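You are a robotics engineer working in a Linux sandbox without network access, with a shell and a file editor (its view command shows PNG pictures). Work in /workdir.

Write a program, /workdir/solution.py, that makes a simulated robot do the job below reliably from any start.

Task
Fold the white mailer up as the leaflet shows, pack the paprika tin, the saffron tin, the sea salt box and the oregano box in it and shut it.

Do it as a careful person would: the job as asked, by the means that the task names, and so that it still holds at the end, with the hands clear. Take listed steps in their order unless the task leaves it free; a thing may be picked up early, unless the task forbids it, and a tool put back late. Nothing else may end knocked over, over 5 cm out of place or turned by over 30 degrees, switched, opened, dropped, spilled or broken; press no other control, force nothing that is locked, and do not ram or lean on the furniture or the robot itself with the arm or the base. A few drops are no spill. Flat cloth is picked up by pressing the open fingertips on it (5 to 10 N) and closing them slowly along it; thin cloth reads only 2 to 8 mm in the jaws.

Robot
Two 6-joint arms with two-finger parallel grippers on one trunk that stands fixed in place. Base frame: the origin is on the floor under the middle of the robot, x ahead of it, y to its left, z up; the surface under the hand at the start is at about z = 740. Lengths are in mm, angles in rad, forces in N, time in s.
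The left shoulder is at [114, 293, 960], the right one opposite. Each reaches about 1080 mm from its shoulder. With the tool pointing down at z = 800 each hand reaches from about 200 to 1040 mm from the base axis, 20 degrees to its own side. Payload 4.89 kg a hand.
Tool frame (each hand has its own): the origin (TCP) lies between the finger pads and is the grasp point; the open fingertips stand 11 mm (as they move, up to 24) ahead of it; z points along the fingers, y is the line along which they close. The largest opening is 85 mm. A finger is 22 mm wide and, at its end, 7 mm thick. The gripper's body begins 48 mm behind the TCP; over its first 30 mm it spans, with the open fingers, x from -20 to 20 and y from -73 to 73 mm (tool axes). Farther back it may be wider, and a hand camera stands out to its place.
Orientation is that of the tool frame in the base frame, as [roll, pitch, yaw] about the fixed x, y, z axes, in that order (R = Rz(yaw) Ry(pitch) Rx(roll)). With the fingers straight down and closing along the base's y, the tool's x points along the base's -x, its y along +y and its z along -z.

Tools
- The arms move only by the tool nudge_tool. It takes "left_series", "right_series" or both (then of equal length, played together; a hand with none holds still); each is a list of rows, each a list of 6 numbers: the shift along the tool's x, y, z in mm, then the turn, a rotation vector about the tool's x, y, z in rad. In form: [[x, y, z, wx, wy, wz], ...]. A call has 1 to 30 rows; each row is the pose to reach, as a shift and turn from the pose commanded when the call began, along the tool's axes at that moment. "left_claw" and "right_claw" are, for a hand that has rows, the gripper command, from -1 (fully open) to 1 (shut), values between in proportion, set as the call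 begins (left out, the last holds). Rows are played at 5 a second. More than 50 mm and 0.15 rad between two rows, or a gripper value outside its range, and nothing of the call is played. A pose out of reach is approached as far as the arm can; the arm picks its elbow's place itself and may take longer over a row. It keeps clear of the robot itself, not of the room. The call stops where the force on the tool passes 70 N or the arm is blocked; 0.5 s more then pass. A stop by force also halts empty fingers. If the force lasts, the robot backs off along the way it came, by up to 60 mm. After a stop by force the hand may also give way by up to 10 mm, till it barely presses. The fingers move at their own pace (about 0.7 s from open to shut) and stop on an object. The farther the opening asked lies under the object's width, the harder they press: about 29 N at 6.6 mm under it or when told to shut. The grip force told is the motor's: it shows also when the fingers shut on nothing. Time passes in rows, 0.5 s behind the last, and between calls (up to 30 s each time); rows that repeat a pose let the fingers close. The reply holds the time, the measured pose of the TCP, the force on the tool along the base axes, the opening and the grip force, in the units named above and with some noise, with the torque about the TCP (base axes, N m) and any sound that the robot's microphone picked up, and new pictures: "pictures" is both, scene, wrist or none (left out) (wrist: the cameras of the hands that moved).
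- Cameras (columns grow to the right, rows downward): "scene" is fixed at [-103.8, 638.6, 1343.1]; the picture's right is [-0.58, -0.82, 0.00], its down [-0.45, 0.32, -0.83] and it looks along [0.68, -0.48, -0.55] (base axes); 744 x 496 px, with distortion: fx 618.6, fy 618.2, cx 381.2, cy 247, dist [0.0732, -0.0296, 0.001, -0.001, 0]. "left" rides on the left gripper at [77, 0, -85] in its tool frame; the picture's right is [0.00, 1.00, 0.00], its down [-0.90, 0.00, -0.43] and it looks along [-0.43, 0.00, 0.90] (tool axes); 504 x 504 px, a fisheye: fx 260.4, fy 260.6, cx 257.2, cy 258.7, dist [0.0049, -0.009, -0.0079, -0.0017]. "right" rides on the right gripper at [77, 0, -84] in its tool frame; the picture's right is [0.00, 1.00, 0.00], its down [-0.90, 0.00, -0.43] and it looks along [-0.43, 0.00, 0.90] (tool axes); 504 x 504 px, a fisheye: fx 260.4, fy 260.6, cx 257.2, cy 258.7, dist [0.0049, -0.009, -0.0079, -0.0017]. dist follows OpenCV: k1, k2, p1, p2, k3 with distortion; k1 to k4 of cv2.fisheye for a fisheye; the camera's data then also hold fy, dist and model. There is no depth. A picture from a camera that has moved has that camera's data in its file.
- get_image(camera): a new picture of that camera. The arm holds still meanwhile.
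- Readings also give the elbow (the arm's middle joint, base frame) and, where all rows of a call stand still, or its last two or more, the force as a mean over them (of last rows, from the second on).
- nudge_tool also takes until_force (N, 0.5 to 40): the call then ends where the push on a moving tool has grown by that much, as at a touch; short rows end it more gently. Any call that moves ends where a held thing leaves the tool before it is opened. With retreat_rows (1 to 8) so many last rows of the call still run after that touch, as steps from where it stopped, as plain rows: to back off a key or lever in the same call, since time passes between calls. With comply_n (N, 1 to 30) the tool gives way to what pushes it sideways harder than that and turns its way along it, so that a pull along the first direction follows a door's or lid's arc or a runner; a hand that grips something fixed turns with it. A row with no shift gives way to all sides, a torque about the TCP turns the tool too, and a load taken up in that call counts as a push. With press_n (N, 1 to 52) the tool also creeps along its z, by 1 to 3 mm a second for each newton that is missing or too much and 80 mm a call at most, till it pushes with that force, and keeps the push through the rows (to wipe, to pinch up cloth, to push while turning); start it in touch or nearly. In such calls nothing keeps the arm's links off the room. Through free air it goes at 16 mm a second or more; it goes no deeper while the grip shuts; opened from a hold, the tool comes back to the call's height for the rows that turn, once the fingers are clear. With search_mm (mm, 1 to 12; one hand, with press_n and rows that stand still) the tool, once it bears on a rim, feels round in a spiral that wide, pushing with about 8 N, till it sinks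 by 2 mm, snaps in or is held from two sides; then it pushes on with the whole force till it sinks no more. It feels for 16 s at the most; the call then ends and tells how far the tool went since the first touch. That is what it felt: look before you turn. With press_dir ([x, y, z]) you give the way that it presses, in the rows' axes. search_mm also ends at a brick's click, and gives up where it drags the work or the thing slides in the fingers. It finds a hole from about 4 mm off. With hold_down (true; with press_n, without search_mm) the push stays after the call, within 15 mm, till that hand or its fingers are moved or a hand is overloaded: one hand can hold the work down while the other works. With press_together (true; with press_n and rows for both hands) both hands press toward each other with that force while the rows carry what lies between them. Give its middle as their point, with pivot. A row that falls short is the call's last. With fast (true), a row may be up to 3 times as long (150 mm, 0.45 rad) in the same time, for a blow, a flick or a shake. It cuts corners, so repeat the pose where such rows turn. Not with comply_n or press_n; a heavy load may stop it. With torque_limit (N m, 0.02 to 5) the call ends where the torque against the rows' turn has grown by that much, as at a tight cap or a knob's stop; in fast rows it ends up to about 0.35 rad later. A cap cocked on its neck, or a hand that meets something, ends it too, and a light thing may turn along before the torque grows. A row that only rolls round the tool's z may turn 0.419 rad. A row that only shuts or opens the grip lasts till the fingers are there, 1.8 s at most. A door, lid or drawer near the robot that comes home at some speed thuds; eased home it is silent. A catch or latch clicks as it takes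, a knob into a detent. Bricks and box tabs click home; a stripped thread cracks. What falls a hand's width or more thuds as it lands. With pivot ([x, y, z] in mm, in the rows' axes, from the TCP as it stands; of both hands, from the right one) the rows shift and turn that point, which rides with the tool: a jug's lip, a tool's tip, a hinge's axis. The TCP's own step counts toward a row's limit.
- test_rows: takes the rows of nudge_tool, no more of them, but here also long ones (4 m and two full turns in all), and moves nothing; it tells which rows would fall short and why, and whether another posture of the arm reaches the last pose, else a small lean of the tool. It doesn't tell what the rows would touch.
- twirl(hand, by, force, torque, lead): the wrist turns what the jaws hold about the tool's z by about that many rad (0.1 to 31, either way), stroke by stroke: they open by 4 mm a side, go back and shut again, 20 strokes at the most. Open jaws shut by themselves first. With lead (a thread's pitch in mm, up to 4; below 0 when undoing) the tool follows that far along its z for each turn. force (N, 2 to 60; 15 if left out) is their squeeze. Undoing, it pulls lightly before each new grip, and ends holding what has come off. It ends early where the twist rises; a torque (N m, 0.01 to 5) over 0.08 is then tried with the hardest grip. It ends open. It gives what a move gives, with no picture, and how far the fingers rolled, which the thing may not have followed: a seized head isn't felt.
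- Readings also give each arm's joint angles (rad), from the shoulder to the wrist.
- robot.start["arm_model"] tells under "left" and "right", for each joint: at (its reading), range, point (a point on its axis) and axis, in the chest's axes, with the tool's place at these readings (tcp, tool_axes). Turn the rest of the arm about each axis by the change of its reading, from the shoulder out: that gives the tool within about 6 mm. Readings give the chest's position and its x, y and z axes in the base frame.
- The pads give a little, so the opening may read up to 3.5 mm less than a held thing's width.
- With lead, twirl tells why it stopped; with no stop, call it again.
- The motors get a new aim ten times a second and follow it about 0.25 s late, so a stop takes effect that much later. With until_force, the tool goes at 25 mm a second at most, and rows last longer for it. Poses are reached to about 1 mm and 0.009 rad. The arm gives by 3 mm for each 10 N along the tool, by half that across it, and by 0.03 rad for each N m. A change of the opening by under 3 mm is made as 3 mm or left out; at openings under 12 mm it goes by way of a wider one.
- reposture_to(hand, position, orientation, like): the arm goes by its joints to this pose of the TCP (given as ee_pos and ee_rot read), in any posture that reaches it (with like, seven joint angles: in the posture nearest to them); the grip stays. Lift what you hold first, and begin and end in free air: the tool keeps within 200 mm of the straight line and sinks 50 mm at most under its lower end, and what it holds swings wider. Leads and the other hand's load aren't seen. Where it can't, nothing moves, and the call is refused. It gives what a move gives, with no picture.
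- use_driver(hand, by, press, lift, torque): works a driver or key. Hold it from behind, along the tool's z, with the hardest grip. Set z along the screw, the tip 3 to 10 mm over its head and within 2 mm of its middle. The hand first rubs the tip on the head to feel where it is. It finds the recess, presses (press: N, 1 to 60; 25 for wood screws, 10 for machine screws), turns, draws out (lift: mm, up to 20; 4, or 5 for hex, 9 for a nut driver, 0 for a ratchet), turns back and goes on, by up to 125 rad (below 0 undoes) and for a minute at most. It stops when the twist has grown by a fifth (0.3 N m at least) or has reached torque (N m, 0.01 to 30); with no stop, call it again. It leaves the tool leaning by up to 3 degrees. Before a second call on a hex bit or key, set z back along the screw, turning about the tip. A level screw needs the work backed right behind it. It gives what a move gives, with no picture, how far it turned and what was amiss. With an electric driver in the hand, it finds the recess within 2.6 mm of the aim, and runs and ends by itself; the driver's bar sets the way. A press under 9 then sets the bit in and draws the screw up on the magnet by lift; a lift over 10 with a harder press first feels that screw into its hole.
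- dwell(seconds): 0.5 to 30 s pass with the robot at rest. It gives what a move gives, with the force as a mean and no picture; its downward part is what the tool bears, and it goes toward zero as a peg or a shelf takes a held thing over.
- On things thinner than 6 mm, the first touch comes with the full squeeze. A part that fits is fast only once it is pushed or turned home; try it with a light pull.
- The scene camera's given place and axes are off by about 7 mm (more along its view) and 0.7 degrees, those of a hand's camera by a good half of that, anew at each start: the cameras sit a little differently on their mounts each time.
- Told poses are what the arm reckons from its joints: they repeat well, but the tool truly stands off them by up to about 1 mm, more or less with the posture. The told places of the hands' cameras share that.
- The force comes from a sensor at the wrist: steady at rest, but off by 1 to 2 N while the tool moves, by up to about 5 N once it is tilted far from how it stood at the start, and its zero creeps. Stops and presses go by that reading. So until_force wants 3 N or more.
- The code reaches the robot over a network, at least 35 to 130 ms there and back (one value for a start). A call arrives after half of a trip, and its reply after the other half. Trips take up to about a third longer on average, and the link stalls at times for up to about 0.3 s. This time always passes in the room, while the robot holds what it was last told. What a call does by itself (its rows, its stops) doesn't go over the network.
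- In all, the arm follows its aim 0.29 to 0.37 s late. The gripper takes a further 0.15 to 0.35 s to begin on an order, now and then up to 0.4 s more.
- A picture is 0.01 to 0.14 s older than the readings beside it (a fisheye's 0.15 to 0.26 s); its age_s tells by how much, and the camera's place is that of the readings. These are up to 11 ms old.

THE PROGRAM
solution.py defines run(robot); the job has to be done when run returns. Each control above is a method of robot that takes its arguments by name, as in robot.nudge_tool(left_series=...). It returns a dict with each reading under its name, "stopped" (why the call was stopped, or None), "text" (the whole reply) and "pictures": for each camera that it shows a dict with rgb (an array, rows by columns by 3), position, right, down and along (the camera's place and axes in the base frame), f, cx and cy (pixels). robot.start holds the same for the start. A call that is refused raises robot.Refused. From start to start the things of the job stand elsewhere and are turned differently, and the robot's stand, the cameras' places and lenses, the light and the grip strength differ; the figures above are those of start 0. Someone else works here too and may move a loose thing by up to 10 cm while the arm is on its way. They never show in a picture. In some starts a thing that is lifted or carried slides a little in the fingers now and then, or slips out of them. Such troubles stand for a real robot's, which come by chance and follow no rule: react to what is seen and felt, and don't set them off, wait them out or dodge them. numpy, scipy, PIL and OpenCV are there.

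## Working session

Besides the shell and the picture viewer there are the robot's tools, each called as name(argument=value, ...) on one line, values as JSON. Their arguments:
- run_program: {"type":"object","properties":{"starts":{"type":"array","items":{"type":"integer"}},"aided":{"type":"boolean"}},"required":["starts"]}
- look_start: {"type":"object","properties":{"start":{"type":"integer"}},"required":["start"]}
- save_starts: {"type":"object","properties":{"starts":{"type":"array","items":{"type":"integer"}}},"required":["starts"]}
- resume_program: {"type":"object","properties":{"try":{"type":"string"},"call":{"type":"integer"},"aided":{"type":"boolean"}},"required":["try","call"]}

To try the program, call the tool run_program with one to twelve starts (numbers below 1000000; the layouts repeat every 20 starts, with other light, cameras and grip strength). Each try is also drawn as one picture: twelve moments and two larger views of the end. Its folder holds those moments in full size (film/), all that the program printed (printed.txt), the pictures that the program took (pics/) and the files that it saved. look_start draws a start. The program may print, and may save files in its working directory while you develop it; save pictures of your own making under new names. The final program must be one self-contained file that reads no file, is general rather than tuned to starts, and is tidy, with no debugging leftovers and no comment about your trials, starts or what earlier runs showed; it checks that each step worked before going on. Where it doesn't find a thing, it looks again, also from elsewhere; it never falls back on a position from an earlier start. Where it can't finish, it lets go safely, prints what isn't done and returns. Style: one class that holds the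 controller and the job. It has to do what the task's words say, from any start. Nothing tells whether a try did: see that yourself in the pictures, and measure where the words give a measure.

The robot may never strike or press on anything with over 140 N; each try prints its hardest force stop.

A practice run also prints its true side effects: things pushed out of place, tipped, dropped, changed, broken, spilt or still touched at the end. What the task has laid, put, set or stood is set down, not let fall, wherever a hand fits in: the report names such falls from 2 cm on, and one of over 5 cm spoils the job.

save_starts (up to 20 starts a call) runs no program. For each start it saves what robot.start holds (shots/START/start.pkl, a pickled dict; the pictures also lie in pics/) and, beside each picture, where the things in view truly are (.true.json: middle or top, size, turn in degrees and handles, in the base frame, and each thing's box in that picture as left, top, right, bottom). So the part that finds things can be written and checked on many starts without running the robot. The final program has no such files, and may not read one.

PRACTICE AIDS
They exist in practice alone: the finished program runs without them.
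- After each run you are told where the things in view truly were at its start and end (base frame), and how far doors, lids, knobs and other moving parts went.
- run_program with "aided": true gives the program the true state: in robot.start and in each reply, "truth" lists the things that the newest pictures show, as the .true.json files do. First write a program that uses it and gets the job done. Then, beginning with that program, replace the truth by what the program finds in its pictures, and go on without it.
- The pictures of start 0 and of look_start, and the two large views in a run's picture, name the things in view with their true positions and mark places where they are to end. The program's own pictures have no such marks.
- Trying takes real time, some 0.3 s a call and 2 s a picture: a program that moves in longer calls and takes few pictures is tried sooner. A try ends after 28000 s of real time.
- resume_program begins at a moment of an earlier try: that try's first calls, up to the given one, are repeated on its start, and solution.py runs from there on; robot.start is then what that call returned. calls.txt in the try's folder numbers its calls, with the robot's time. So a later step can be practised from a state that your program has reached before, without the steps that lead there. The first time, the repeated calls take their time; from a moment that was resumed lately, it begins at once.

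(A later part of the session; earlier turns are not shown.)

View /workdir/v/b.png

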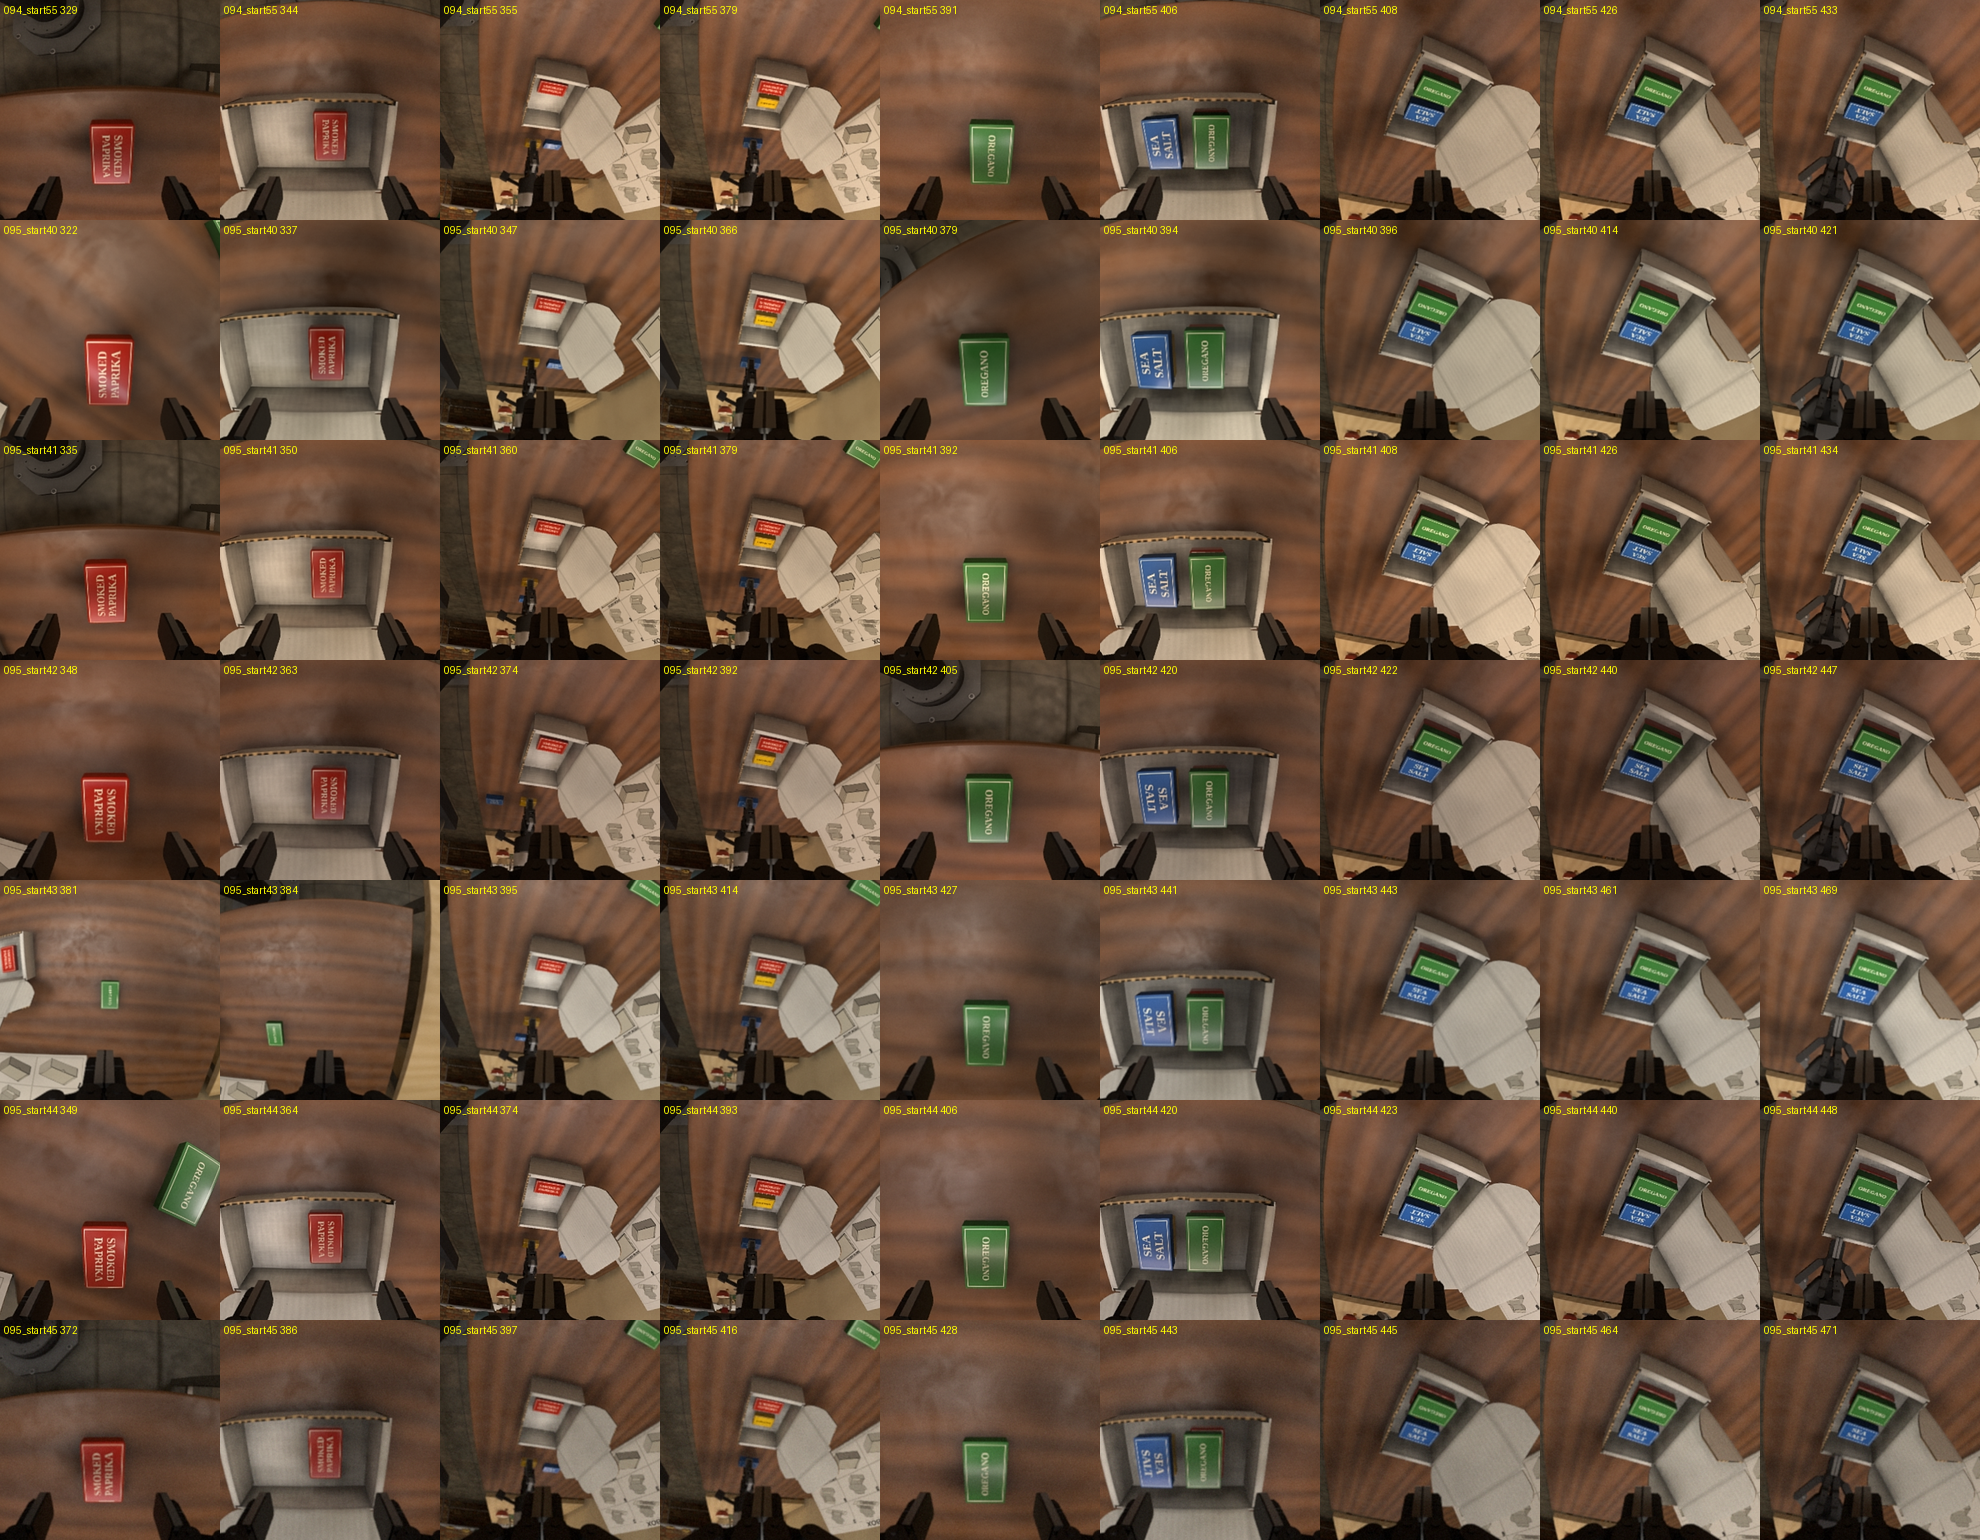

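run_program(starts=[46,47,48,49,51,53,56,57])

```text
start 46: the program ran to its end; ended at 910 s after 402 calls; force stops 0; side effects: none; picture: runs/096_start46/film.png
truly, at the start (base frame, mm): white mailer middle [510.0, 165.0, 741.0], turned -93.0 degrees; paprika tin middle [683.0, 343.0, 749.0], turned 15.0 degrees; white mailer inside top [514.0, 164.0, 743.0], turned -93.0 degrees; saffron tin middle [511.0, -145.0, 748.0], turned 78.0 degrees; sea salt box middle [588.0, -286.0, 749.0], turned 52.0 degrees; oregano box middle [519.0, 418.0, 749.0], turned -26.0 degrees; white mailer left inner wall middle [518.0, 338.0, 741.0], turned to -0.0 degrees (shut 90.0, open 0.0); white mailer left back ear middle [592.0, 268.0, 741.0], turned to 0.0 degrees (shut 90.0, open 0.0); white mailer left wall top middle [517.0, 309.0, 741.0], turned to -0.0 degrees (shut 90.0, open 0.0); white mailer left outer wall middle [515.0, 279.0, 741.0], turned to -0.0 degrees (shut 90.0, open 0.0); white mailer left lid wing middle [670.0, 253.0, 741.0], turned to 0.0 degrees (shut 90.0, open 0.0); white mailer right inner wall middle [502.0, -9.0, 741.0], turned to -0.0 degrees (shut 90.0, open 0.0); white mailer right wall top middle [504.0, 20.0, 741.0], turned to -0.0 degrees (shut 90.0, open 0.0); white mailer right outer wall middle [505.0, 50.0, 741.0], turned to -0.0 degrees (shut 90.0, open 0.0); white mailer right back ear middle [582.0, 54.0, 741.0], turned to 0.0 degrees (shut 90.0, open 0.0); white mailer left front ear middle [438.0, 275.0, 741.0], turned to -0.0 degrees (shut 90.0, open 0.0)
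truly, at the end (base frame, mm): white mailer left wall top middle [525.0, 87.0, 794.0], turned to 94.7 degrees (shut 90.0, open 0.0); white mailer right wall top middle [527.0, -83.0, 794.0], turned to 94.8 degrees (shut 90.0, open 0.0); white mailer lid middle [527.0, 2.0, 792.0], turned to 91.4 degrees (shut 90.0, open 0.0); white mailer left lid wing middle [526.0, 78.0, 773.0], turned to 93.0 degrees (shut 90.0, open 0.0); white mailer right lid wing middle [528.0, -73.0, 773.0], turned to 94.3 degrees (shut 90.0, open 0.0); white mailer left inner wall middle [525.0, 84.0, 768.0], turned to 84.5 degrees (shut 90.0, open 0.0); white mailer left outer wall middle [525.0, 91.0, 768.0], turned to 89.5 degrees (shut 90.0, open 0.0); white mailer right inner wall middle [527.0, -79.0, 768.0], turned to 84.4 degrees (shut 90.0, open 0.0); white mailer right outer wall middle [527.0, -86.0, 768.0], turned to 89.5 degrees (shut 90.0, open 0.0); white mailer front wall middle [474.0, 1.0, 768.0], turned to 89.3 degrees (shut 90.0, open 0.0); white mailer tuck flap middle [477.0, 1.0, 767.0], turned to 88.1 degrees (shut 90.0, open 0.0); white mailer back wall middle [577.0, 3.0, 768.0], turned to 91.2 degrees (shut 90.0, open 0.0); mailer leaflet middle [886.0, 219.0, 873.0], turned -88.0 degrees
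truly, parts that move: white mailer left inner wall turns from 90 (shut) to 0 (open) degrees: -0 at the start, -0 to 101 on the way, 84.5 at the end; white mailer left back ear turns from 90 (shut) to 0 (open) degrees: 0 at the start, 0 to 144.9 on the way, 89.4 at the end; white mailer left wall top turns from 90 (shut) to 0 (open) degrees: -0 at the start, -0 to 98.8 on the way, 94.7 at the end; white mailer left outer wall turns from 90 (shut) to 0 (open) degrees: -0 at the start, -0.1 to 90.5 on the way, 89.5 at the end; white mailer left lid wing turns from 90 (shut) to 0 (open) degrees: 0 at the start, 0 to 170 on the way, 93 at the end; white mailer right inner wall turns from 90 (shut) to 0 (open) degrees: -0 at the start, -0 to 109.6 on the way, 84.4 at the end; white mailer right wall top turns from 90 (shut) to 0 (open) degrees: -0 at the start, -0 to 98.3 on the way, 94.8 at the end; white mailer right outer wall turns from 90 (shut) to 0 (open) degrees: -0 at the start, -0.1 to 90.5 on the way, 89.5 at the end
The mailer is folded, packed and shut.

start 47: the program ran to its end; ended at 1123 s after 513 calls; force stops 0; side effects: none; picture: runs/096_start47/film.png
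truly, at the start (base frame, mm): white mailer middle [652.0, 24.0, 741.0], turned -99.0 degrees; paprika tin middle [540.0, 337.0, 749.0], turned 152.0 degrees; white mailer inside top [656.0, 23.0, 743.0], turned -99.0 degrees; saffron tin middle [654.0, -232.0, 748.0], turned -51.0 degrees; sea salt box middle [507.0, -342.0, 749.0], turned -172.0 degrees; oregano box middle [683.0, 389.0, 749.0], turned 119.0 degrees; white mailer left inner wall middle [678.0, 196.0, 741.0], turned to -0.0 degrees (shut 90.0, open 0.0); white mailer left wall top middle [674.0, 167.0, 741.0], turned to -0.0 degrees (shut 90.0, open 0.0); white mailer left outer wall middle [669.0, 138.0, 741.0], turned to -0.0 degrees (shut 90.0, open 0.0); white mailer right inner wall middle [626.0, -148.0, 741.0], turned to -0.0 degrees (shut 90.0, open 0.0); white mailer left front ear middle [593.0, 142.0, 741.0], turned to -0.0 degrees (shut 90.0, open 0.0); white mailer right wall top middle [631.0, -119.0, 741.0], turned to -0.0 degrees (shut 90.0, open 0.0); white mailer left back ear middle [744.0, 119.0, 741.0], turned to 0.0 degrees (shut 90.0, open 0.0); white mailer right back ear middle [712.0, -93.0, 741.0], turned to 0.0 degrees (shut 90.0, open 0.0); white mailer right outer wall middle [635.0, -90.0, 741.0], turned to -0.0 degrees (shut 90.0, open 0.0); white mailer right lid wing middle [791.0, -94.0, 741.0], turned to 0.0 degrees (shut 90.0, open 0.0)
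truly, at the end (base frame, mm): white mailer left wall top middle [571.0, 86.0, 794.0], turned to 94.7 degrees (shut 90.0, open 0.0); white mailer right wall top middle [575.0, -84.0, 794.0], turned to 94.7 degrees (shut 90.0, open 0.0); white mailer lid middle [574.0, 1.0, 792.0], turned to 91.4 degrees (shut 90.0, open 0.0); white mailer left lid wing middle [572.0, 77.0, 773.0], turned to 92.9 degrees (shut 90.0, open 0.0); white mailer right lid wing middle [576.0, -75.0, 773.0], turned to 92.7 degrees (shut 90.0, open 0.0); white mailer left inner wall middle [571.0, 82.0, 768.0], turned to 84.5 degrees (shut 90.0, open 0.0); white mailer right inner wall middle [575.0, -80.0, 768.0], turned to 84.5 degrees (shut 90.0, open 0.0); white mailer left outer wall middle [571.0, 89.0, 768.0], turned to 89.5 degrees (shut 90.0, open 0.0); white mailer right outer wall middle [576.0, -88.0, 768.0], turned to 89.5 degrees (shut 90.0, open 0.0); white mailer front wall middle [521.0, -1.0, 768.0], turned to 89.3 degrees (shut 90.0, open 0.0); white mailer tuck flap middle [524.0, 0.0, 767.0], turned to 88.1 degrees (shut 90.0, open 0.0); white mailer back wall middle [624.0, 2.0, 768.0], turned to 91.2 degrees (shut 90.0, open 0.0)
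truly, parts that move: white mailer left inner wall turns from 90 (shut) to 0 (open) degrees: -0 at the start, -0 to 100.3 on the way, 84.5 at the end; white mailer left wall top turns from 90 (shut) to 0 (open) degrees: -0 at the start, -0 to 98.6 on the way, 94.7 at the end; white mailer left outer wall turns from 90 (shut) to 0 (open) degrees: -0 at the start, -0.1 to 90.5 on the way, 89.5 at the end; white mailer right inner wall turns from 90 (shut) to 0 (open) degrees: -0 at the start, -0 to 109.9 on the way, 84.5 at the end; white mailer left front ear turns from 90 (shut) to 0 (open) degrees: -0 at the start, -0.1 to 144.2 on the way, 89.4 at the end; white mailer right wall top turns from 90 (shut) to 0 (open) degrees: -0 at the start, -0 to 97.6 on the way, 94.7 at the end; white mailer left back ear turns from 90 (shut) to 0 (open) degrees: 0 at the start, 0 to 144.4 on the way, 89.4 at the end; white mailer right back ear turns from 90 (shut) to 0 (open) degrees: 0 at the start, -11.8 to 143.8 on the way, 89.4 at the end
Trouble with the right side wall: the tab did not click home.
Trouble with the right side wall: front and back wall are not upright.
The mailer is folded, packed and shut.

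start 48: the program ran to its end; ended at 926 s after 428 calls; force stops 0; side effects: none; picture: runs/096_start48/film.png
truly, at the start (base frame, mm): white mailer middle [484.0, -50.0, 741.0], turned -131.0 degrees; paprika tin middle [327.0, 63.0, 749.0], turned 48.0 degrees; white mailer inside top [487.0, -53.0, 743.0], turned -131.0 degrees; saffron tin middle [309.0, -327.0, 748.0], turned -10.0 degrees; sea salt box middle [321.0, -240.0, 749.0], turned 108.0 degrees; oregano box middle [398.0, 167.0, 749.0], turned 46.0 degrees; white mailer left wall top middle [580.0, 59.0, 741.0], turned to -0.0 degrees (shut 90.0, open 0.0); white mailer left outer wall middle [560.0, 36.0, 741.0], turned to -0.0 degrees (shut 90.0, open 0.0); white mailer left inner wall middle [599.0, 80.0, 741.0], turned to -0.0 degrees (shut 90.0, open 0.0); white mailer left front ear middle [497.0, 81.0, 741.0], turned to -0.0 degrees (shut 90.0, open 0.0); white mailer left back ear middle [612.0, -20.0, 741.0], turned to 0.0 degrees (shut 90.0, open 0.0); white mailer tuck flap middle [655.0, -200.0, 741.0], turned to -0.0 degrees (shut 90.0, open 0.0); white mailer front wall middle [426.0, 1.0, 741.0], turned to 0.0 degrees (shut 90.0, open 0.0); white mailer back wall middle [543.0, -102.0, 741.0], turned to -0.0 degrees (shut 90.0, open 0.0); mailer leaflet middle [815.0, -12.0, 873.0], turned -92.0 degrees; white mailer right lid wing middle [537.0, -225.0, 741.0], turned to 0.0 degrees (shut 90.0, open 0.0)
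truly, at the end (base frame, mm): white mailer right wall top middle [449.0, -87.0, 794.0], turned to 94.8 degrees (shut 90.0, open 0.0); white mailer left wall top middle [453.0, 84.0, 794.0], turned to 94.7 degrees (shut 90.0, open 0.0); white mailer lid middle [451.0, -1.0, 792.0], turned to 91.4 degrees (shut 90.0, open 0.0); white mailer right lid wing middle [450.0, -77.0, 773.0], turned to 93.7 degrees (shut 90.0, open 0.0); white mailer left lid wing middle [453.0, 75.0, 773.0], turned to 92.2 degrees (shut 90.0, open 0.0); white mailer right inner wall middle [449.0, -83.0, 768.0], turned to 84.4 degrees (shut 90.0, open 0.0); white mailer right outer wall middle [449.0, -90.0, 768.0], turned to 89.5 degrees (shut 90.0, open 0.0); white mailer left inner wall middle [452.0, 80.0, 768.0], turned to 84.5 degrees (shut 90.0, open 0.0); white mailer left outer wall middle [453.0, 87.0, 768.0], turned to 89.5 degrees (shut 90.0, open 0.0); white mailer front wall middle [399.0, 0.0, 768.0], turned to 89.2 degrees (shut 90.0, open 0.0); white mailer tuck flap middle [402.0, 0.0, 767.0], turned to 88.1 degrees (shut 90.0, open 0.0); white mailer back wall middle [502.0, -3.0, 768.0], turned to 91.2 degrees (shut 90.0, open 0.0); mailer leaflet middle [815.0, -12.0, 873.0], turned -92.0 degrees
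truly, parts that move: white mailer left wall top turns from 90 (shut) to 0 (open) degrees: -0 at the start, -0 to 99.2 on the way, 94.7 at the end; white mailer left outer wall turns from 90 (shut) to 0 (open) degrees: -0 at the start, -0.1 to 90.5 on the way, 89.5 at the end; white mailer left inner wall turns from 90 (shut) to 0 (open) degrees: -0 at the start, -0 to 100.4 on the way, 84.5 at the end; white mailer left front ear turns from 90 (shut) to 0 (open) degrees: -0 at the start, -0 to 147.4 on the way, 89.4 at the end; white mailer left back ear turns from 90 (shut) to 0 (open) degrees: 0 at the start, 0 to 143.3 on the way, 89.4 at the end; white mailer tuck flap turns from 90 (shut) to 0 (open) degrees: -0 at the start, -0.2 to 117.1 on the way, 88.1 at the end; white mailer front wall turns from 90 (shut) to 0 (open) degrees: 0 at the start, 0 to 130.8 on the way, 89.2 at the end; white mailer back wall turns from 90 (shut) to 0 (open) degrees: -0 at the start, -0 to 133 on the way, 91.2 at the end
The mailer is folded, packed and shut.

start 49: the program ran to its end; ended at 890 s after 404 calls; force stops 0; side effects: none; picture: runs/096_start49/film.png
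truly, at the start (base frame, mm): white mailer middle [537.0, 98.0, 741.0], turned -94.0 degrees; paprika tin middle [496.0, 457.0, 749.0], turned 2.0 degrees; white mailer inside top [541.0, 97.0, 743.0], turned -94.0 degrees; saffron tin middle [468.0, -190.0, 748.0], turned 79.0 degrees; sea salt box middle [644.0, -163.0, 749.0], turned 106.0 degrees; oregano box middle [632.0, 428.0, 749.0], turned 28.0 degrees; white mailer right inner wall middle [526.0, -76.0, 741.0], turned to -0.0 degrees (shut 90.0, open 0.0); white mailer right wall top middle [528.0, -47.0, 741.0], turned to -0.0 degrees (shut 90.0, open 0.0); white mailer right outer wall middle [530.0, -17.0, 741.0], turned to -0.0 degrees (shut 90.0, open 0.0); white mailer right back ear middle [607.0, -14.0, 741.0], turned to 0.0 degrees (shut 90.0, open 0.0); white mailer right front ear middle [454.0, -5.0, 741.0], turned to -0.0 degrees (shut 90.0, open 0.0); white mailer left inner wall middle [548.0, 271.0, 741.0], turned to -0.0 degrees (shut 90.0, open 0.0); white mailer left wall top middle [546.0, 242.0, 741.0], turned to -0.0 degrees (shut 90.0, open 0.0); white mailer right lid wing middle [686.0, -8.0, 741.0], turned to 0.0 degrees (shut 90.0, open 0.0); white mailer left outer wall middle [544.0, 213.0, 741.0], turned to -0.0 degrees (shut 90.0, open 0.0); white mailer left back ear middle [620.0, 200.0, 741.0], turned to 0.0 degrees (shut 90.0, open 0.0)
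truly, at the end (base frame, mm): white mailer left wall top middle [524.0, 86.0, 794.0], turned to 94.4 degrees (shut 90.0, open 0.0); white mailer right wall top middle [527.0, -85.0, 794.0], turned to 94.9 degrees (shut 90.0, open 0.0); white mailer lid middle [525.0, 0.0, 792.0], turned to 91.2 degrees (shut 90.0, open 0.0); white mailer left lid wing middle [524.0, 76.0, 773.0], turned to 93.2 degrees (shut 90.0, open 0.0); white mailer right lid wing middle [527.0, -76.0, 773.0], turned to 92.7 degrees (shut 90.0, open 0.0); white mailer left inner wall middle [524.0, 82.0, 768.0], turned to 84.8 degrees (shut 90.0, open 0.0); white mailer left outer wall middle [524.0, 89.0, 768.0], turned to 89.5 degrees (shut 90.0, open 0.0); white mailer right inner wall middle [527.0, -81.0, 768.0], turned to 84.3 degrees (shut 90.0, open 0.0); white mailer right outer wall middle [527.0, -88.0, 768.0], turned to 89.5 degrees (shut 90.0, open 0.0); white mailer front wall middle [473.0, 0.0, 768.0], turned to 89.1 degrees (shut 90.0, open 0.0); white mailer tuck flap middle [476.0, 0.0, 767.0], turned to 88.3 degrees (shut 90.0, open 0.0); white mailer back wall middle [576.0, 1.0, 768.0], turned to 91.4 degrees (shut 90.0, open 0.0); mailer leaflet middle [927.0, 72.0, 873.0], turned -100.0 degrees
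truly, parts that move: white mailer right inner wall turns from 90 (shut) to 0 (open) degrees: -0 at the start, -0 to 108.8 on the way, 84.3 at the end; white mailer right wall top turns from 90 (shut) to 0 (open) degrees: -0 at the start, -0 to 98.6 on the way, 94.9 at the end; white mailer right outer wall turns from 90 (shut) to 0 (open) degrees: -0 at the start, -0.1 to 90.5 on the way, 89.5 at the end; white mailer right back ear turns from 90 (shut) to 0 (open) degrees: 0 at the start, -11.9 to 142.8 on the way, 89.4 at the end; white mailer right front ear turns from 90 (shut) to 0 (open) degrees: -0 at the start, -0 to 147.7 on the way, 89.4 at the end; white mailer left inner wall turns from 90 (shut) to 0 (open) degrees: -0 at the start, -0 to 100 on the way, 84.8 at the end; white mailer left wall top turns from 90 (shut) to 0 (open) degrees: -0 at the start, -0 to 98.6 on the way, 94.4 at the end; white mailer right lid wing turns from 90 (shut) to 0 (open) degrees: 0 at the start, 0 to 171.7 on the way, 92.7 at the end
The mailer is folded, packed and shut.

start 51: the program ran to its end; ended at 857 s after 399 calls; force stops 0; side effects: none; picture: runs/096_start51/film.png
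truly, at the start (base frame, mm): white mailer middle [418.0, -33.0, 741.0], turned -87.0 degrees; paprika tin middle [329.0, 220.0, 749.0], turned -48.0 degrees; white mailer inside top [422.0, -32.0, 743.0], turned -87.0 degrees; saffron tin middle [467.0, -361.0, 748.0], turned -160.0 degrees; sea salt box middle [577.0, -259.0, 749.0], turned -51.0 degrees; oregano box middle [440.0, 227.0, 749.0], turned 53.0 degrees; mailer leaflet middle [852.0, -143.0, 873.0], turned -92.0 degrees; white mailer left lid wing middle [568.0, 72.0, 741.0], turned to 0.0 degrees (shut 90.0, open 0.0); white mailer left back ear middle [489.0, 79.0, 741.0], turned to 0.0 degrees (shut 90.0, open 0.0); white mailer right lid wing middle [579.0, -120.0, 741.0], turned to 0.0 degrees (shut 90.0, open 0.0); white mailer left inner wall middle [409.0, 141.0, 741.0], turned to -0.0 degrees (shut 90.0, open 0.0); white mailer tuck flap middle [645.0, -20.0, 741.0], turned to -0.0 degrees (shut 90.0, open 0.0); white mailer right back ear middle [501.0, -136.0, 741.0], turned to 0.0 degrees (shut 90.0, open 0.0); white mailer left wall top middle [411.0, 112.0, 741.0], turned to -0.0 degrees (shut 90.0, open 0.0); white mailer lid middle [573.0, -24.0, 741.0], turned to -0.0 degrees (shut 90.0, open 0.0); white mailer left outer wall middle [412.0, 82.0, 741.0], turned to -0.0 degrees (shut 90.0, open 0.0)
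truly, at the end (base frame, mm): white mailer right wall top middle [486.0, -83.0, 794.0], turned to 94.9 degrees (shut 90.0, open 0.0); white mailer left wall top middle [482.0, 87.0, 794.0], turned to 94.5 degrees (shut 90.0, open 0.0); white mailer lid middle [485.0, 2.0, 792.0], turned to 91.3 degrees (shut 90.0, open 0.0); white mailer right lid wing middle [487.0, -74.0, 773.0], turned to 92.9 degrees (shut 90.0, open 0.0); white mailer left lid wing middle [483.0, 79.0, 773.0], turned to 91.4 degrees (shut 90.0, open 0.0); white mailer right inner wall middle [486.0, -79.0, 768.0], turned to 84.3 degrees (shut 90.0, open 0.0); white mailer left inner wall middle [482.0, 84.0, 768.0], turned to 84.7 degrees (shut 90.0, open 0.0); white mailer right outer wall middle [486.0, -86.0, 768.0], turned to 89.5 degrees (shut 90.0, open 0.0); white mailer left outer wall middle [482.0, 91.0, 768.0], turned to 89.5 degrees (shut 90.0, open 0.0); white mailer front wall middle [433.0, 1.0, 768.0], turned to 89.2 degrees (shut 90.0, open 0.0); white mailer tuck flap middle [436.0, 1.0, 767.0], turned to 88.2 degrees (shut 90.0, open 0.0); white mailer back wall middle [535.0, 3.0, 768.0], turned to 91.3 degrees (shut 90.0, open 0.0); mailer leaflet middle [852.0, -143.0, 873.0], turned -92.0 degrees
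truly, parts that move: white mailer left lid wing turns from 90 (shut) to 0 (open) degrees: 0 at the start, -0.2 to 169.1 on the way, 91.4 at the end; white mailer left back ear turns from 90 (shut) to 0 (open) degrees: 0 at the start, 0 to 143.8 on the way, 89.4 at the end; white mailer right lid wing turns from 90 (shut) to 0 (open) degrees: 0 at the start, 0 to 169.9 on the way, 92.9 at the end; white mailer left inner wall turns from 90 (shut) to 0 (open) degrees: -0 at the start, -0 to 106.5 on the way, 84.7 at the end; white mailer tuck flap turns from 90 (shut) to 0 (open) degrees: -0 at the start, -0.5 to 118.5 on the way, 88.2 at the end; white mailer right back ear turns from 90 (shut) to 0 (open) degrees: 0 at the start, -11.2 to 144.2 on the way, 89.4 at the end; white mailer left wall top turns from 90 (shut) to 0 (open) degrees: -0 at the start, -0 to 98.6 on the way, 94.5 at the end; white mailer lid turns from 90 (shut) to 0 (open) degrees: -0 at the start, -52.8 to 91.4 on the way, 91.3 at the end
The mailer is folded, packed and shut.

start 53: the program ran to its end; ended at 912 s after 414 calls; force stops 0; side effects: none; picture: runs/096_start53/film.png
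truly, at the start (base frame, mm): white mailer middle [554.0, 11.0, 741.0], turned -80.0 degrees; paprika tin middle [562.0, 277.0, 749.0], turned 56.0 degrees; white mailer inside top [558.0, 12.0, 743.0], turned -80.0 degrees; saffron tin middle [785.0, -158.0, 748.0], turned -69.0 degrees; sea salt box middle [536.0, -345.0, 749.0], turned -167.0 degrees; oregano box middle [537.0, 426.0, 749.0], turned -129.0 degrees; white mailer right inner wall middle [585.0, -160.0, 741.0], turned to -0.0 degrees (shut 90.0, open 0.0); white mailer right wall top middle [580.0, -131.0, 741.0], turned to -0.0 degrees (shut 90.0, open 0.0); white mailer right back ear middle [648.0, -81.0, 741.0], turned to 0.0 degrees (shut 90.0, open 0.0); white mailer right outer wall middle [574.0, -102.0, 741.0], turned to -0.0 degrees (shut 90.0, open 0.0); white mailer left inner wall middle [524.0, 183.0, 741.0], turned to -0.0 degrees (shut 90.0, open 0.0); white mailer left wall top middle [529.0, 154.0, 741.0], turned to -0.0 degrees (shut 90.0, open 0.0); white mailer right lid wing middle [724.0, -56.0, 741.0], turned to 0.0 degrees (shut 90.0, open 0.0); white mailer left back ear middle [611.0, 130.0, 741.0], turned to 0.0 degrees (shut 90.0, open 0.0); white mailer left outer wall middle [534.0, 125.0, 741.0], turned to -0.0 degrees (shut 90.0, open 0.0); white mailer right front ear middle [498.0, -108.0, 741.0], turned to -0.0 degrees (shut 90.0, open 0.0)
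truly, at the end (base frame, mm): white mailer left wall top middle [526.0, 86.0, 794.0], turned to 94.5 degrees (shut 90.0, open 0.0); white mailer right wall top middle [530.0, -84.0, 794.0], turned to 94.9 degrees (shut 90.0, open 0.0); white mailer lid middle [528.0, 1.0, 792.0], turned to 91.4 degrees (shut 90.0, open 0.0); white mailer left lid wing middle [526.0, 77.0, 773.0], turned to 93.4 degrees (shut 90.0, open 0.0); white mailer right lid wing middle [530.0, -75.0, 773.0], turned to 92.0 degrees (shut 90.0, open 0.0); white mailer left inner wall middle [526.0, 82.0, 768.0], turned to 84.7 degrees (shut 90.0, open 0.0); white mailer left outer wall middle [525.0, 90.0, 768.0], turned to 89.5 degrees (shut 90.0, open 0.0); white mailer right inner wall middle [530.0, -80.0, 768.0], turned to 84.3 degrees (shut 90.0, open 0.0); white mailer right outer wall middle [530.0, -87.0, 768.0], turned to 89.5 degrees (shut 90.0, open 0.0); white mailer front wall middle [476.0, 0.0, 768.0], turned to 89.2 degrees (shut 90.0, open 0.0); white mailer tuck flap middle [479.0, 0.0, 767.0], turned to 88.1 degrees (shut 90.0, open 0.0); white mailer back wall middle [579.0, 2.0, 768.0], turned to 91.2 degrees (shut 90.0, open 0.0)
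truly, parts that move: white mailer right inner wall turns from 90 (shut) to 0 (open) degrees: -0 at the start, -0 to 109.4 on the way, 84.3 at the end; white mailer right wall top turns from 90 (shut) to 0 (open) degrees: -0 at the start, -0 to 98.6 on the way, 94.9 at the end; white mailer right back ear turns from 90 (shut) to 0 (open) degrees: 0 at the start, -12.3 to 142 on the way, 89.4 at the end; white mailer right outer wall turns from 90 (shut) to 0 (open) degrees: -0 at the start, -0.1 to 90.5 on the way, 89.5 at the end; white mailer left inner wall turns from 90 (shut) to 0 (open) degrees: -0 at the start, -0 to 108.9 on the way, 84.7 at the end; white mailer left wall top turns from 90 (shut) to 0 (open) degrees: -0 at the start, -0 to 99.3 on the way, 94.5 at the end; white mailer right lid wing turns from 90 (shut) to 0 (open) degrees: 0 at the start, -0.2 to 170.3 on the way, 92 at the end; white mailer left back ear turns from 90 (shut) to 0 (open) degrees: 0 at the start, 0 to 144.8 on the way, 89.4 at the end
The mailer is folded, packed and shut.

start 56: the program ran to its end; ended at 895 s after 403 calls; force stops 0; side effects: none; picture: runs/096_start56/film.png
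truly, at the start (base frame, mm): white mailer middle [439.0, 82.0, 741.0], turned -110.0 degrees; paprika tin middle [380.0, 422.0, 749.0], turned -139.0 degrees; white mailer inside top [443.0, 81.0, 743.0], turned -110.0 degrees; saffron tin middle [345.0, -214.0, 748.0], turned 127.0 degrees; sea salt box middle [625.0, -151.0, 749.0], turned -88.0 degrees; oregano box middle [509.0, 385.0, 749.0], turned -172.0 degrees; white mailer tuck flap middle [652.0, 3.0, 741.0], turned to -0.0 degrees (shut 90.0, open 0.0); white mailer right lid wing middle [551.0, -62.0, 741.0], turned to 0.0 degrees (shut 90.0, open 0.0); white mailer lid middle [584.0, 28.0, 741.0], turned to -0.0 degrees (shut 90.0, open 0.0); white mailer right back ear middle [473.0, -45.0, 741.0], turned to 0.0 degrees (shut 90.0, open 0.0); white mailer back wall middle [512.0, 55.0, 741.0], turned to -0.0 degrees (shut 90.0, open 0.0); white mailer left lid wing middle [618.0, 118.0, 741.0], turned to 0.0 degrees (shut 90.0, open 0.0); white mailer left back ear middle [548.0, 156.0, 741.0], turned to 0.0 degrees (shut 90.0, open 0.0); mailer leaflet middle [810.0, 198.0, 873.0], turned -80.0 degrees; white mailer right outer wall middle [399.0, -26.0, 741.0], turned to -0.0 degrees (shut 90.0, open 0.0); white mailer right wall top middle [388.0, -53.0, 741.0], turned to -0.0 degrees (shut 90.0, open 0.0)
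truly, at the end (base frame, mm): white mailer right wall top middle [463.0, -78.0, 794.0], turned to 94.8 degrees (shut 90.0, open 0.0); white mailer left wall top middle [468.0, 92.0, 794.0], turned to 94.7 degrees (shut 90.0, open 0.0); white mailer lid middle [466.0, 7.0, 792.0], turned to 91.4 degrees (shut 90.0, open 0.0); white mailer right lid wing middle [464.0, -69.0, 773.0], turned to 92.1 degrees (shut 90.0, open 0.0); white mailer left lid wing middle [468.0, 83.0, 773.0], turned to 93.0 degrees (shut 90.0, open 0.0); white mailer right inner wall middle [463.0, -74.0, 768.0], turned to 84.4 degrees (shut 90.0, open 0.0); white mailer left inner wall middle [467.0, 89.0, 768.0], turned to 84.5 degrees (shut 90.0, open 0.0); white mailer right outer wall middle [463.0, -81.0, 768.0], turned to 89.5 degrees (shut 90.0, open 0.0); white mailer left outer wall middle [468.0, 96.0, 768.0], turned to 89.5 degrees (shut 90.0, open 0.0); white mailer front wall middle [413.0, 9.0, 768.0], turned to 89.2 degrees (shut 90.0, open 0.0); white mailer tuck flap middle [416.0, 8.0, 767.0], turned to 88.1 degrees (shut 90.0, open 0.0); white mailer back wall middle [516.0, 6.0, 768.0], turned to 91.3 degrees (shut 90.0, open 0.0); mailer leaflet middle [810.0, 198.0, 873.0], turned -80.0 degrees
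truly, parts that move: white mailer tuck flap turns from 90 (shut) to 0 (open) degrees: -0 at the start, -0 to 119.1 on the way, 88.1 at the end; white mailer right lid wing turns from 90 (shut) to 0 (open) degrees: 0 at the start, -0.2 to 170.4 on the way, 92.1 at the end; white mailer lid turns from 90 (shut) to 0 (open) degrees: -0 at the start, -54 to 91.4 on the way, 91.4 at the end; white mailer right back ear turns from 90 (shut) to 0 (open) degrees: 0 at the start, -12.4 to 144.9 on the way, 89.4 at the end; white mailer back wall turns from 90 (shut) to 0 (open) degrees: -0 at the start, -0 to 132.4 on the way, 91.3 at the end; white mailer left lid wing turns from 90 (shut) to 0 (open) degrees: 0 at the start, 0 to 170 on the way, 93 at the end; white mailer left back ear turns from 90 (shut) to 0 (open) degrees: 0 at the start, 0 to 144.3 on the way, 89.4 at the end; white mailer right outer wall turns from 90 (shut) to 0 (open) degrees: -0 at the start, -0.1 to 90.5 on the way, 89.5 at the end
The mailer is folded, packed and shut.

start 57: the program ran to its end; ended at 916 s after 414 calls; force stops 0; side effects: none; picture: runs/096_start57/film.png
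truly, at the start (base frame, mm): white mailer middle [417.0, -10.0, 741.0], turned -97.0 degrees; paprika tin middle [515.0, 223.0, 749.0], turned -89.0 degrees; white mailer inside top [421.0, -10.0, 743.0], turned -97.0 degrees; saffron tin middle [512.0, -234.0, 748.0], turned -95.0 degrees; sea salt box middle [352.0, -267.0, 749.0], turned -55.0 degrees; oregano box middle [386.0, 269.0, 749.0], turned -78.0 degrees; white mailer right back ear middle [480.0, -126.0, 741.0], turned to 0.0 degrees (shut 90.0, open 0.0); white mailer right lid wing middle [560.0, -124.0, 741.0], turned to 0.0 degrees (shut 90.0, open 0.0); white mailer right inner wall middle [396.0, -183.0, 741.0], turned to -0.0 degrees (shut 90.0, open 0.0); white mailer right wall top middle [400.0, -154.0, 741.0], turned to -0.0 degrees (shut 90.0, open 0.0); white mailer right outer wall middle [403.0, -124.0, 741.0], turned to -0.0 degrees (shut 90.0, open 0.0); white mailer left back ear middle [506.0, 87.0, 741.0], turned to 0.0 degrees (shut 90.0, open 0.0); white mailer left inner wall middle [438.0, 163.0, 741.0], turned to -0.0 degrees (shut 90.0, open 0.0); white mailer left wall top middle [435.0, 134.0, 741.0], turned to -0.0 degrees (shut 90.0, open 0.0); white mailer left lid wing middle [583.0, 67.0, 741.0], turned to 0.0 degrees (shut 90.0, open 0.0); white mailer left outer wall middle [431.0, 104.0, 741.0], turned to -0.0 degrees (shut 90.0, open 0.0)
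truly, at the end (base frame, mm): white mailer left wall top middle [475.0, 86.0, 794.0], turned to 94.4 degrees (shut 90.0, open 0.0); white mailer right wall top middle [471.0, -85.0, 794.0], turned to 94.9 degrees (shut 90.0, open 0.0); white mailer lid middle [473.0, 0.0, 792.0], turned to 91.3 degrees (shut 90.0, open 0.0); white mailer left lid wing middle [475.0, 76.0, 773.0], turned to 93.4 degrees (shut 90.0, open 0.0); white mailer right lid wing middle [471.0, -75.0, 773.0], turned to 93.6 degrees (shut 90.0, open 0.0); white mailer left inner wall middle [475.0, 82.0, 768.0], turned to 84.8 degrees (shut 90.0, open 0.0); white mailer right inner wall middle [471.0, -81.0, 768.0], turned to 84.3 degrees (shut 90.0, open 0.0); white mailer left outer wall middle [475.0, 89.0, 768.0], turned to 89.5 degrees (shut 90.0, open 0.0); white mailer right outer wall middle [471.0, -88.0, 768.0], turned to 89.5 degrees (shut 90.0, open 0.0); white mailer front wall middle [421.0, 2.0, 768.0], turned to 89.2 degrees (shut 90.0, open 0.0); white mailer tuck flap middle [424.0, 2.0, 767.0], turned to 88.2 degrees (shut 90.0, open 0.0); white mailer back wall middle [524.0, -1.0, 768.0], turned to 91.3 degrees (shut 90.0, open 0.0); mailer leaflet middle [838.0, 108.0, 873.0], turned -84.0 degrees
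truly, parts that move: white mailer right back ear turns from 90 (shut) to 0 (open) degrees: 0 at the start, -11.6 to 144.8 on the way, 89.4 at the end; white mailer right lid wing turns from 90 (shut) to 0 (open) degrees: 0 at the start, 0 to 170.1 on the way, 93.6 at the end; white mailer right inner wall turns from 90 (shut) to 0 (open) degrees: -0 at the start, -0 to 109.1 on the way, 84.3 at the end; white mailer right wall top turns from 90 (shut) to 0 (open) degrees: -0 at the start, -0 to 98.6 on the way, 94.9 at the end; white mailer right outer wall turns from 90 (shut) to 0 (open) degrees: -0 at the start, -0.1 to 90.5 on the way, 89.5 at the end; white mailer left back ear turns from 90 (shut) to 0 (open) degrees: 0 at the start, 0 to 144.5 on the way, 89.4 at the end; white mailer left inner wall turns from 90 (shut) to 0 (open) degrees: -0 at the start, -0 to 102.1 on the way, 84.8 at the end; white mailer left wall top turns from 90 (shut) to 0 (open) degrees: -0 at the start, -0 to 99 on the way, 94.4 at the end
The mailer is folded, packed and shut.
```

```bash
cd /workdir && cat > v/chk3.py <<'E'
import sys,glob,os
from PIL import Image, ImageDraw
runs=sorted(glob.glob(f'runs/{sys.argv[1]}_start*'))
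S=240
W=Image.new('RGB',(len(runs)*S,3*S))
for i,r in enumerate(runs):
    fs=sorted(glob.glob(r+'/pics/*_left.png'))
    for k,f in enumerate((fs[-10],fs[-4],fs[-1])):
        im=Image.open(f).convert('RGB').crop((150,70,380,300)).resize((S,S),Image.LANCZOS); ImageDraw.Draw(im).text((4,4),r[5:]+' '+os.path.basename(f)[:3],fill=(255,255,0)); W.paste(im,(i*S,k*S))
W.save('v/b.png')
E
python3 v/chk3.py 096; grep -n "did not click home\|not upright" solution.py
```

```text
1195:        raise Trouble('front and back wall are not upright')
1255:        require(self.angles[outer] > 82 and home, 'the tab did not click home')
```

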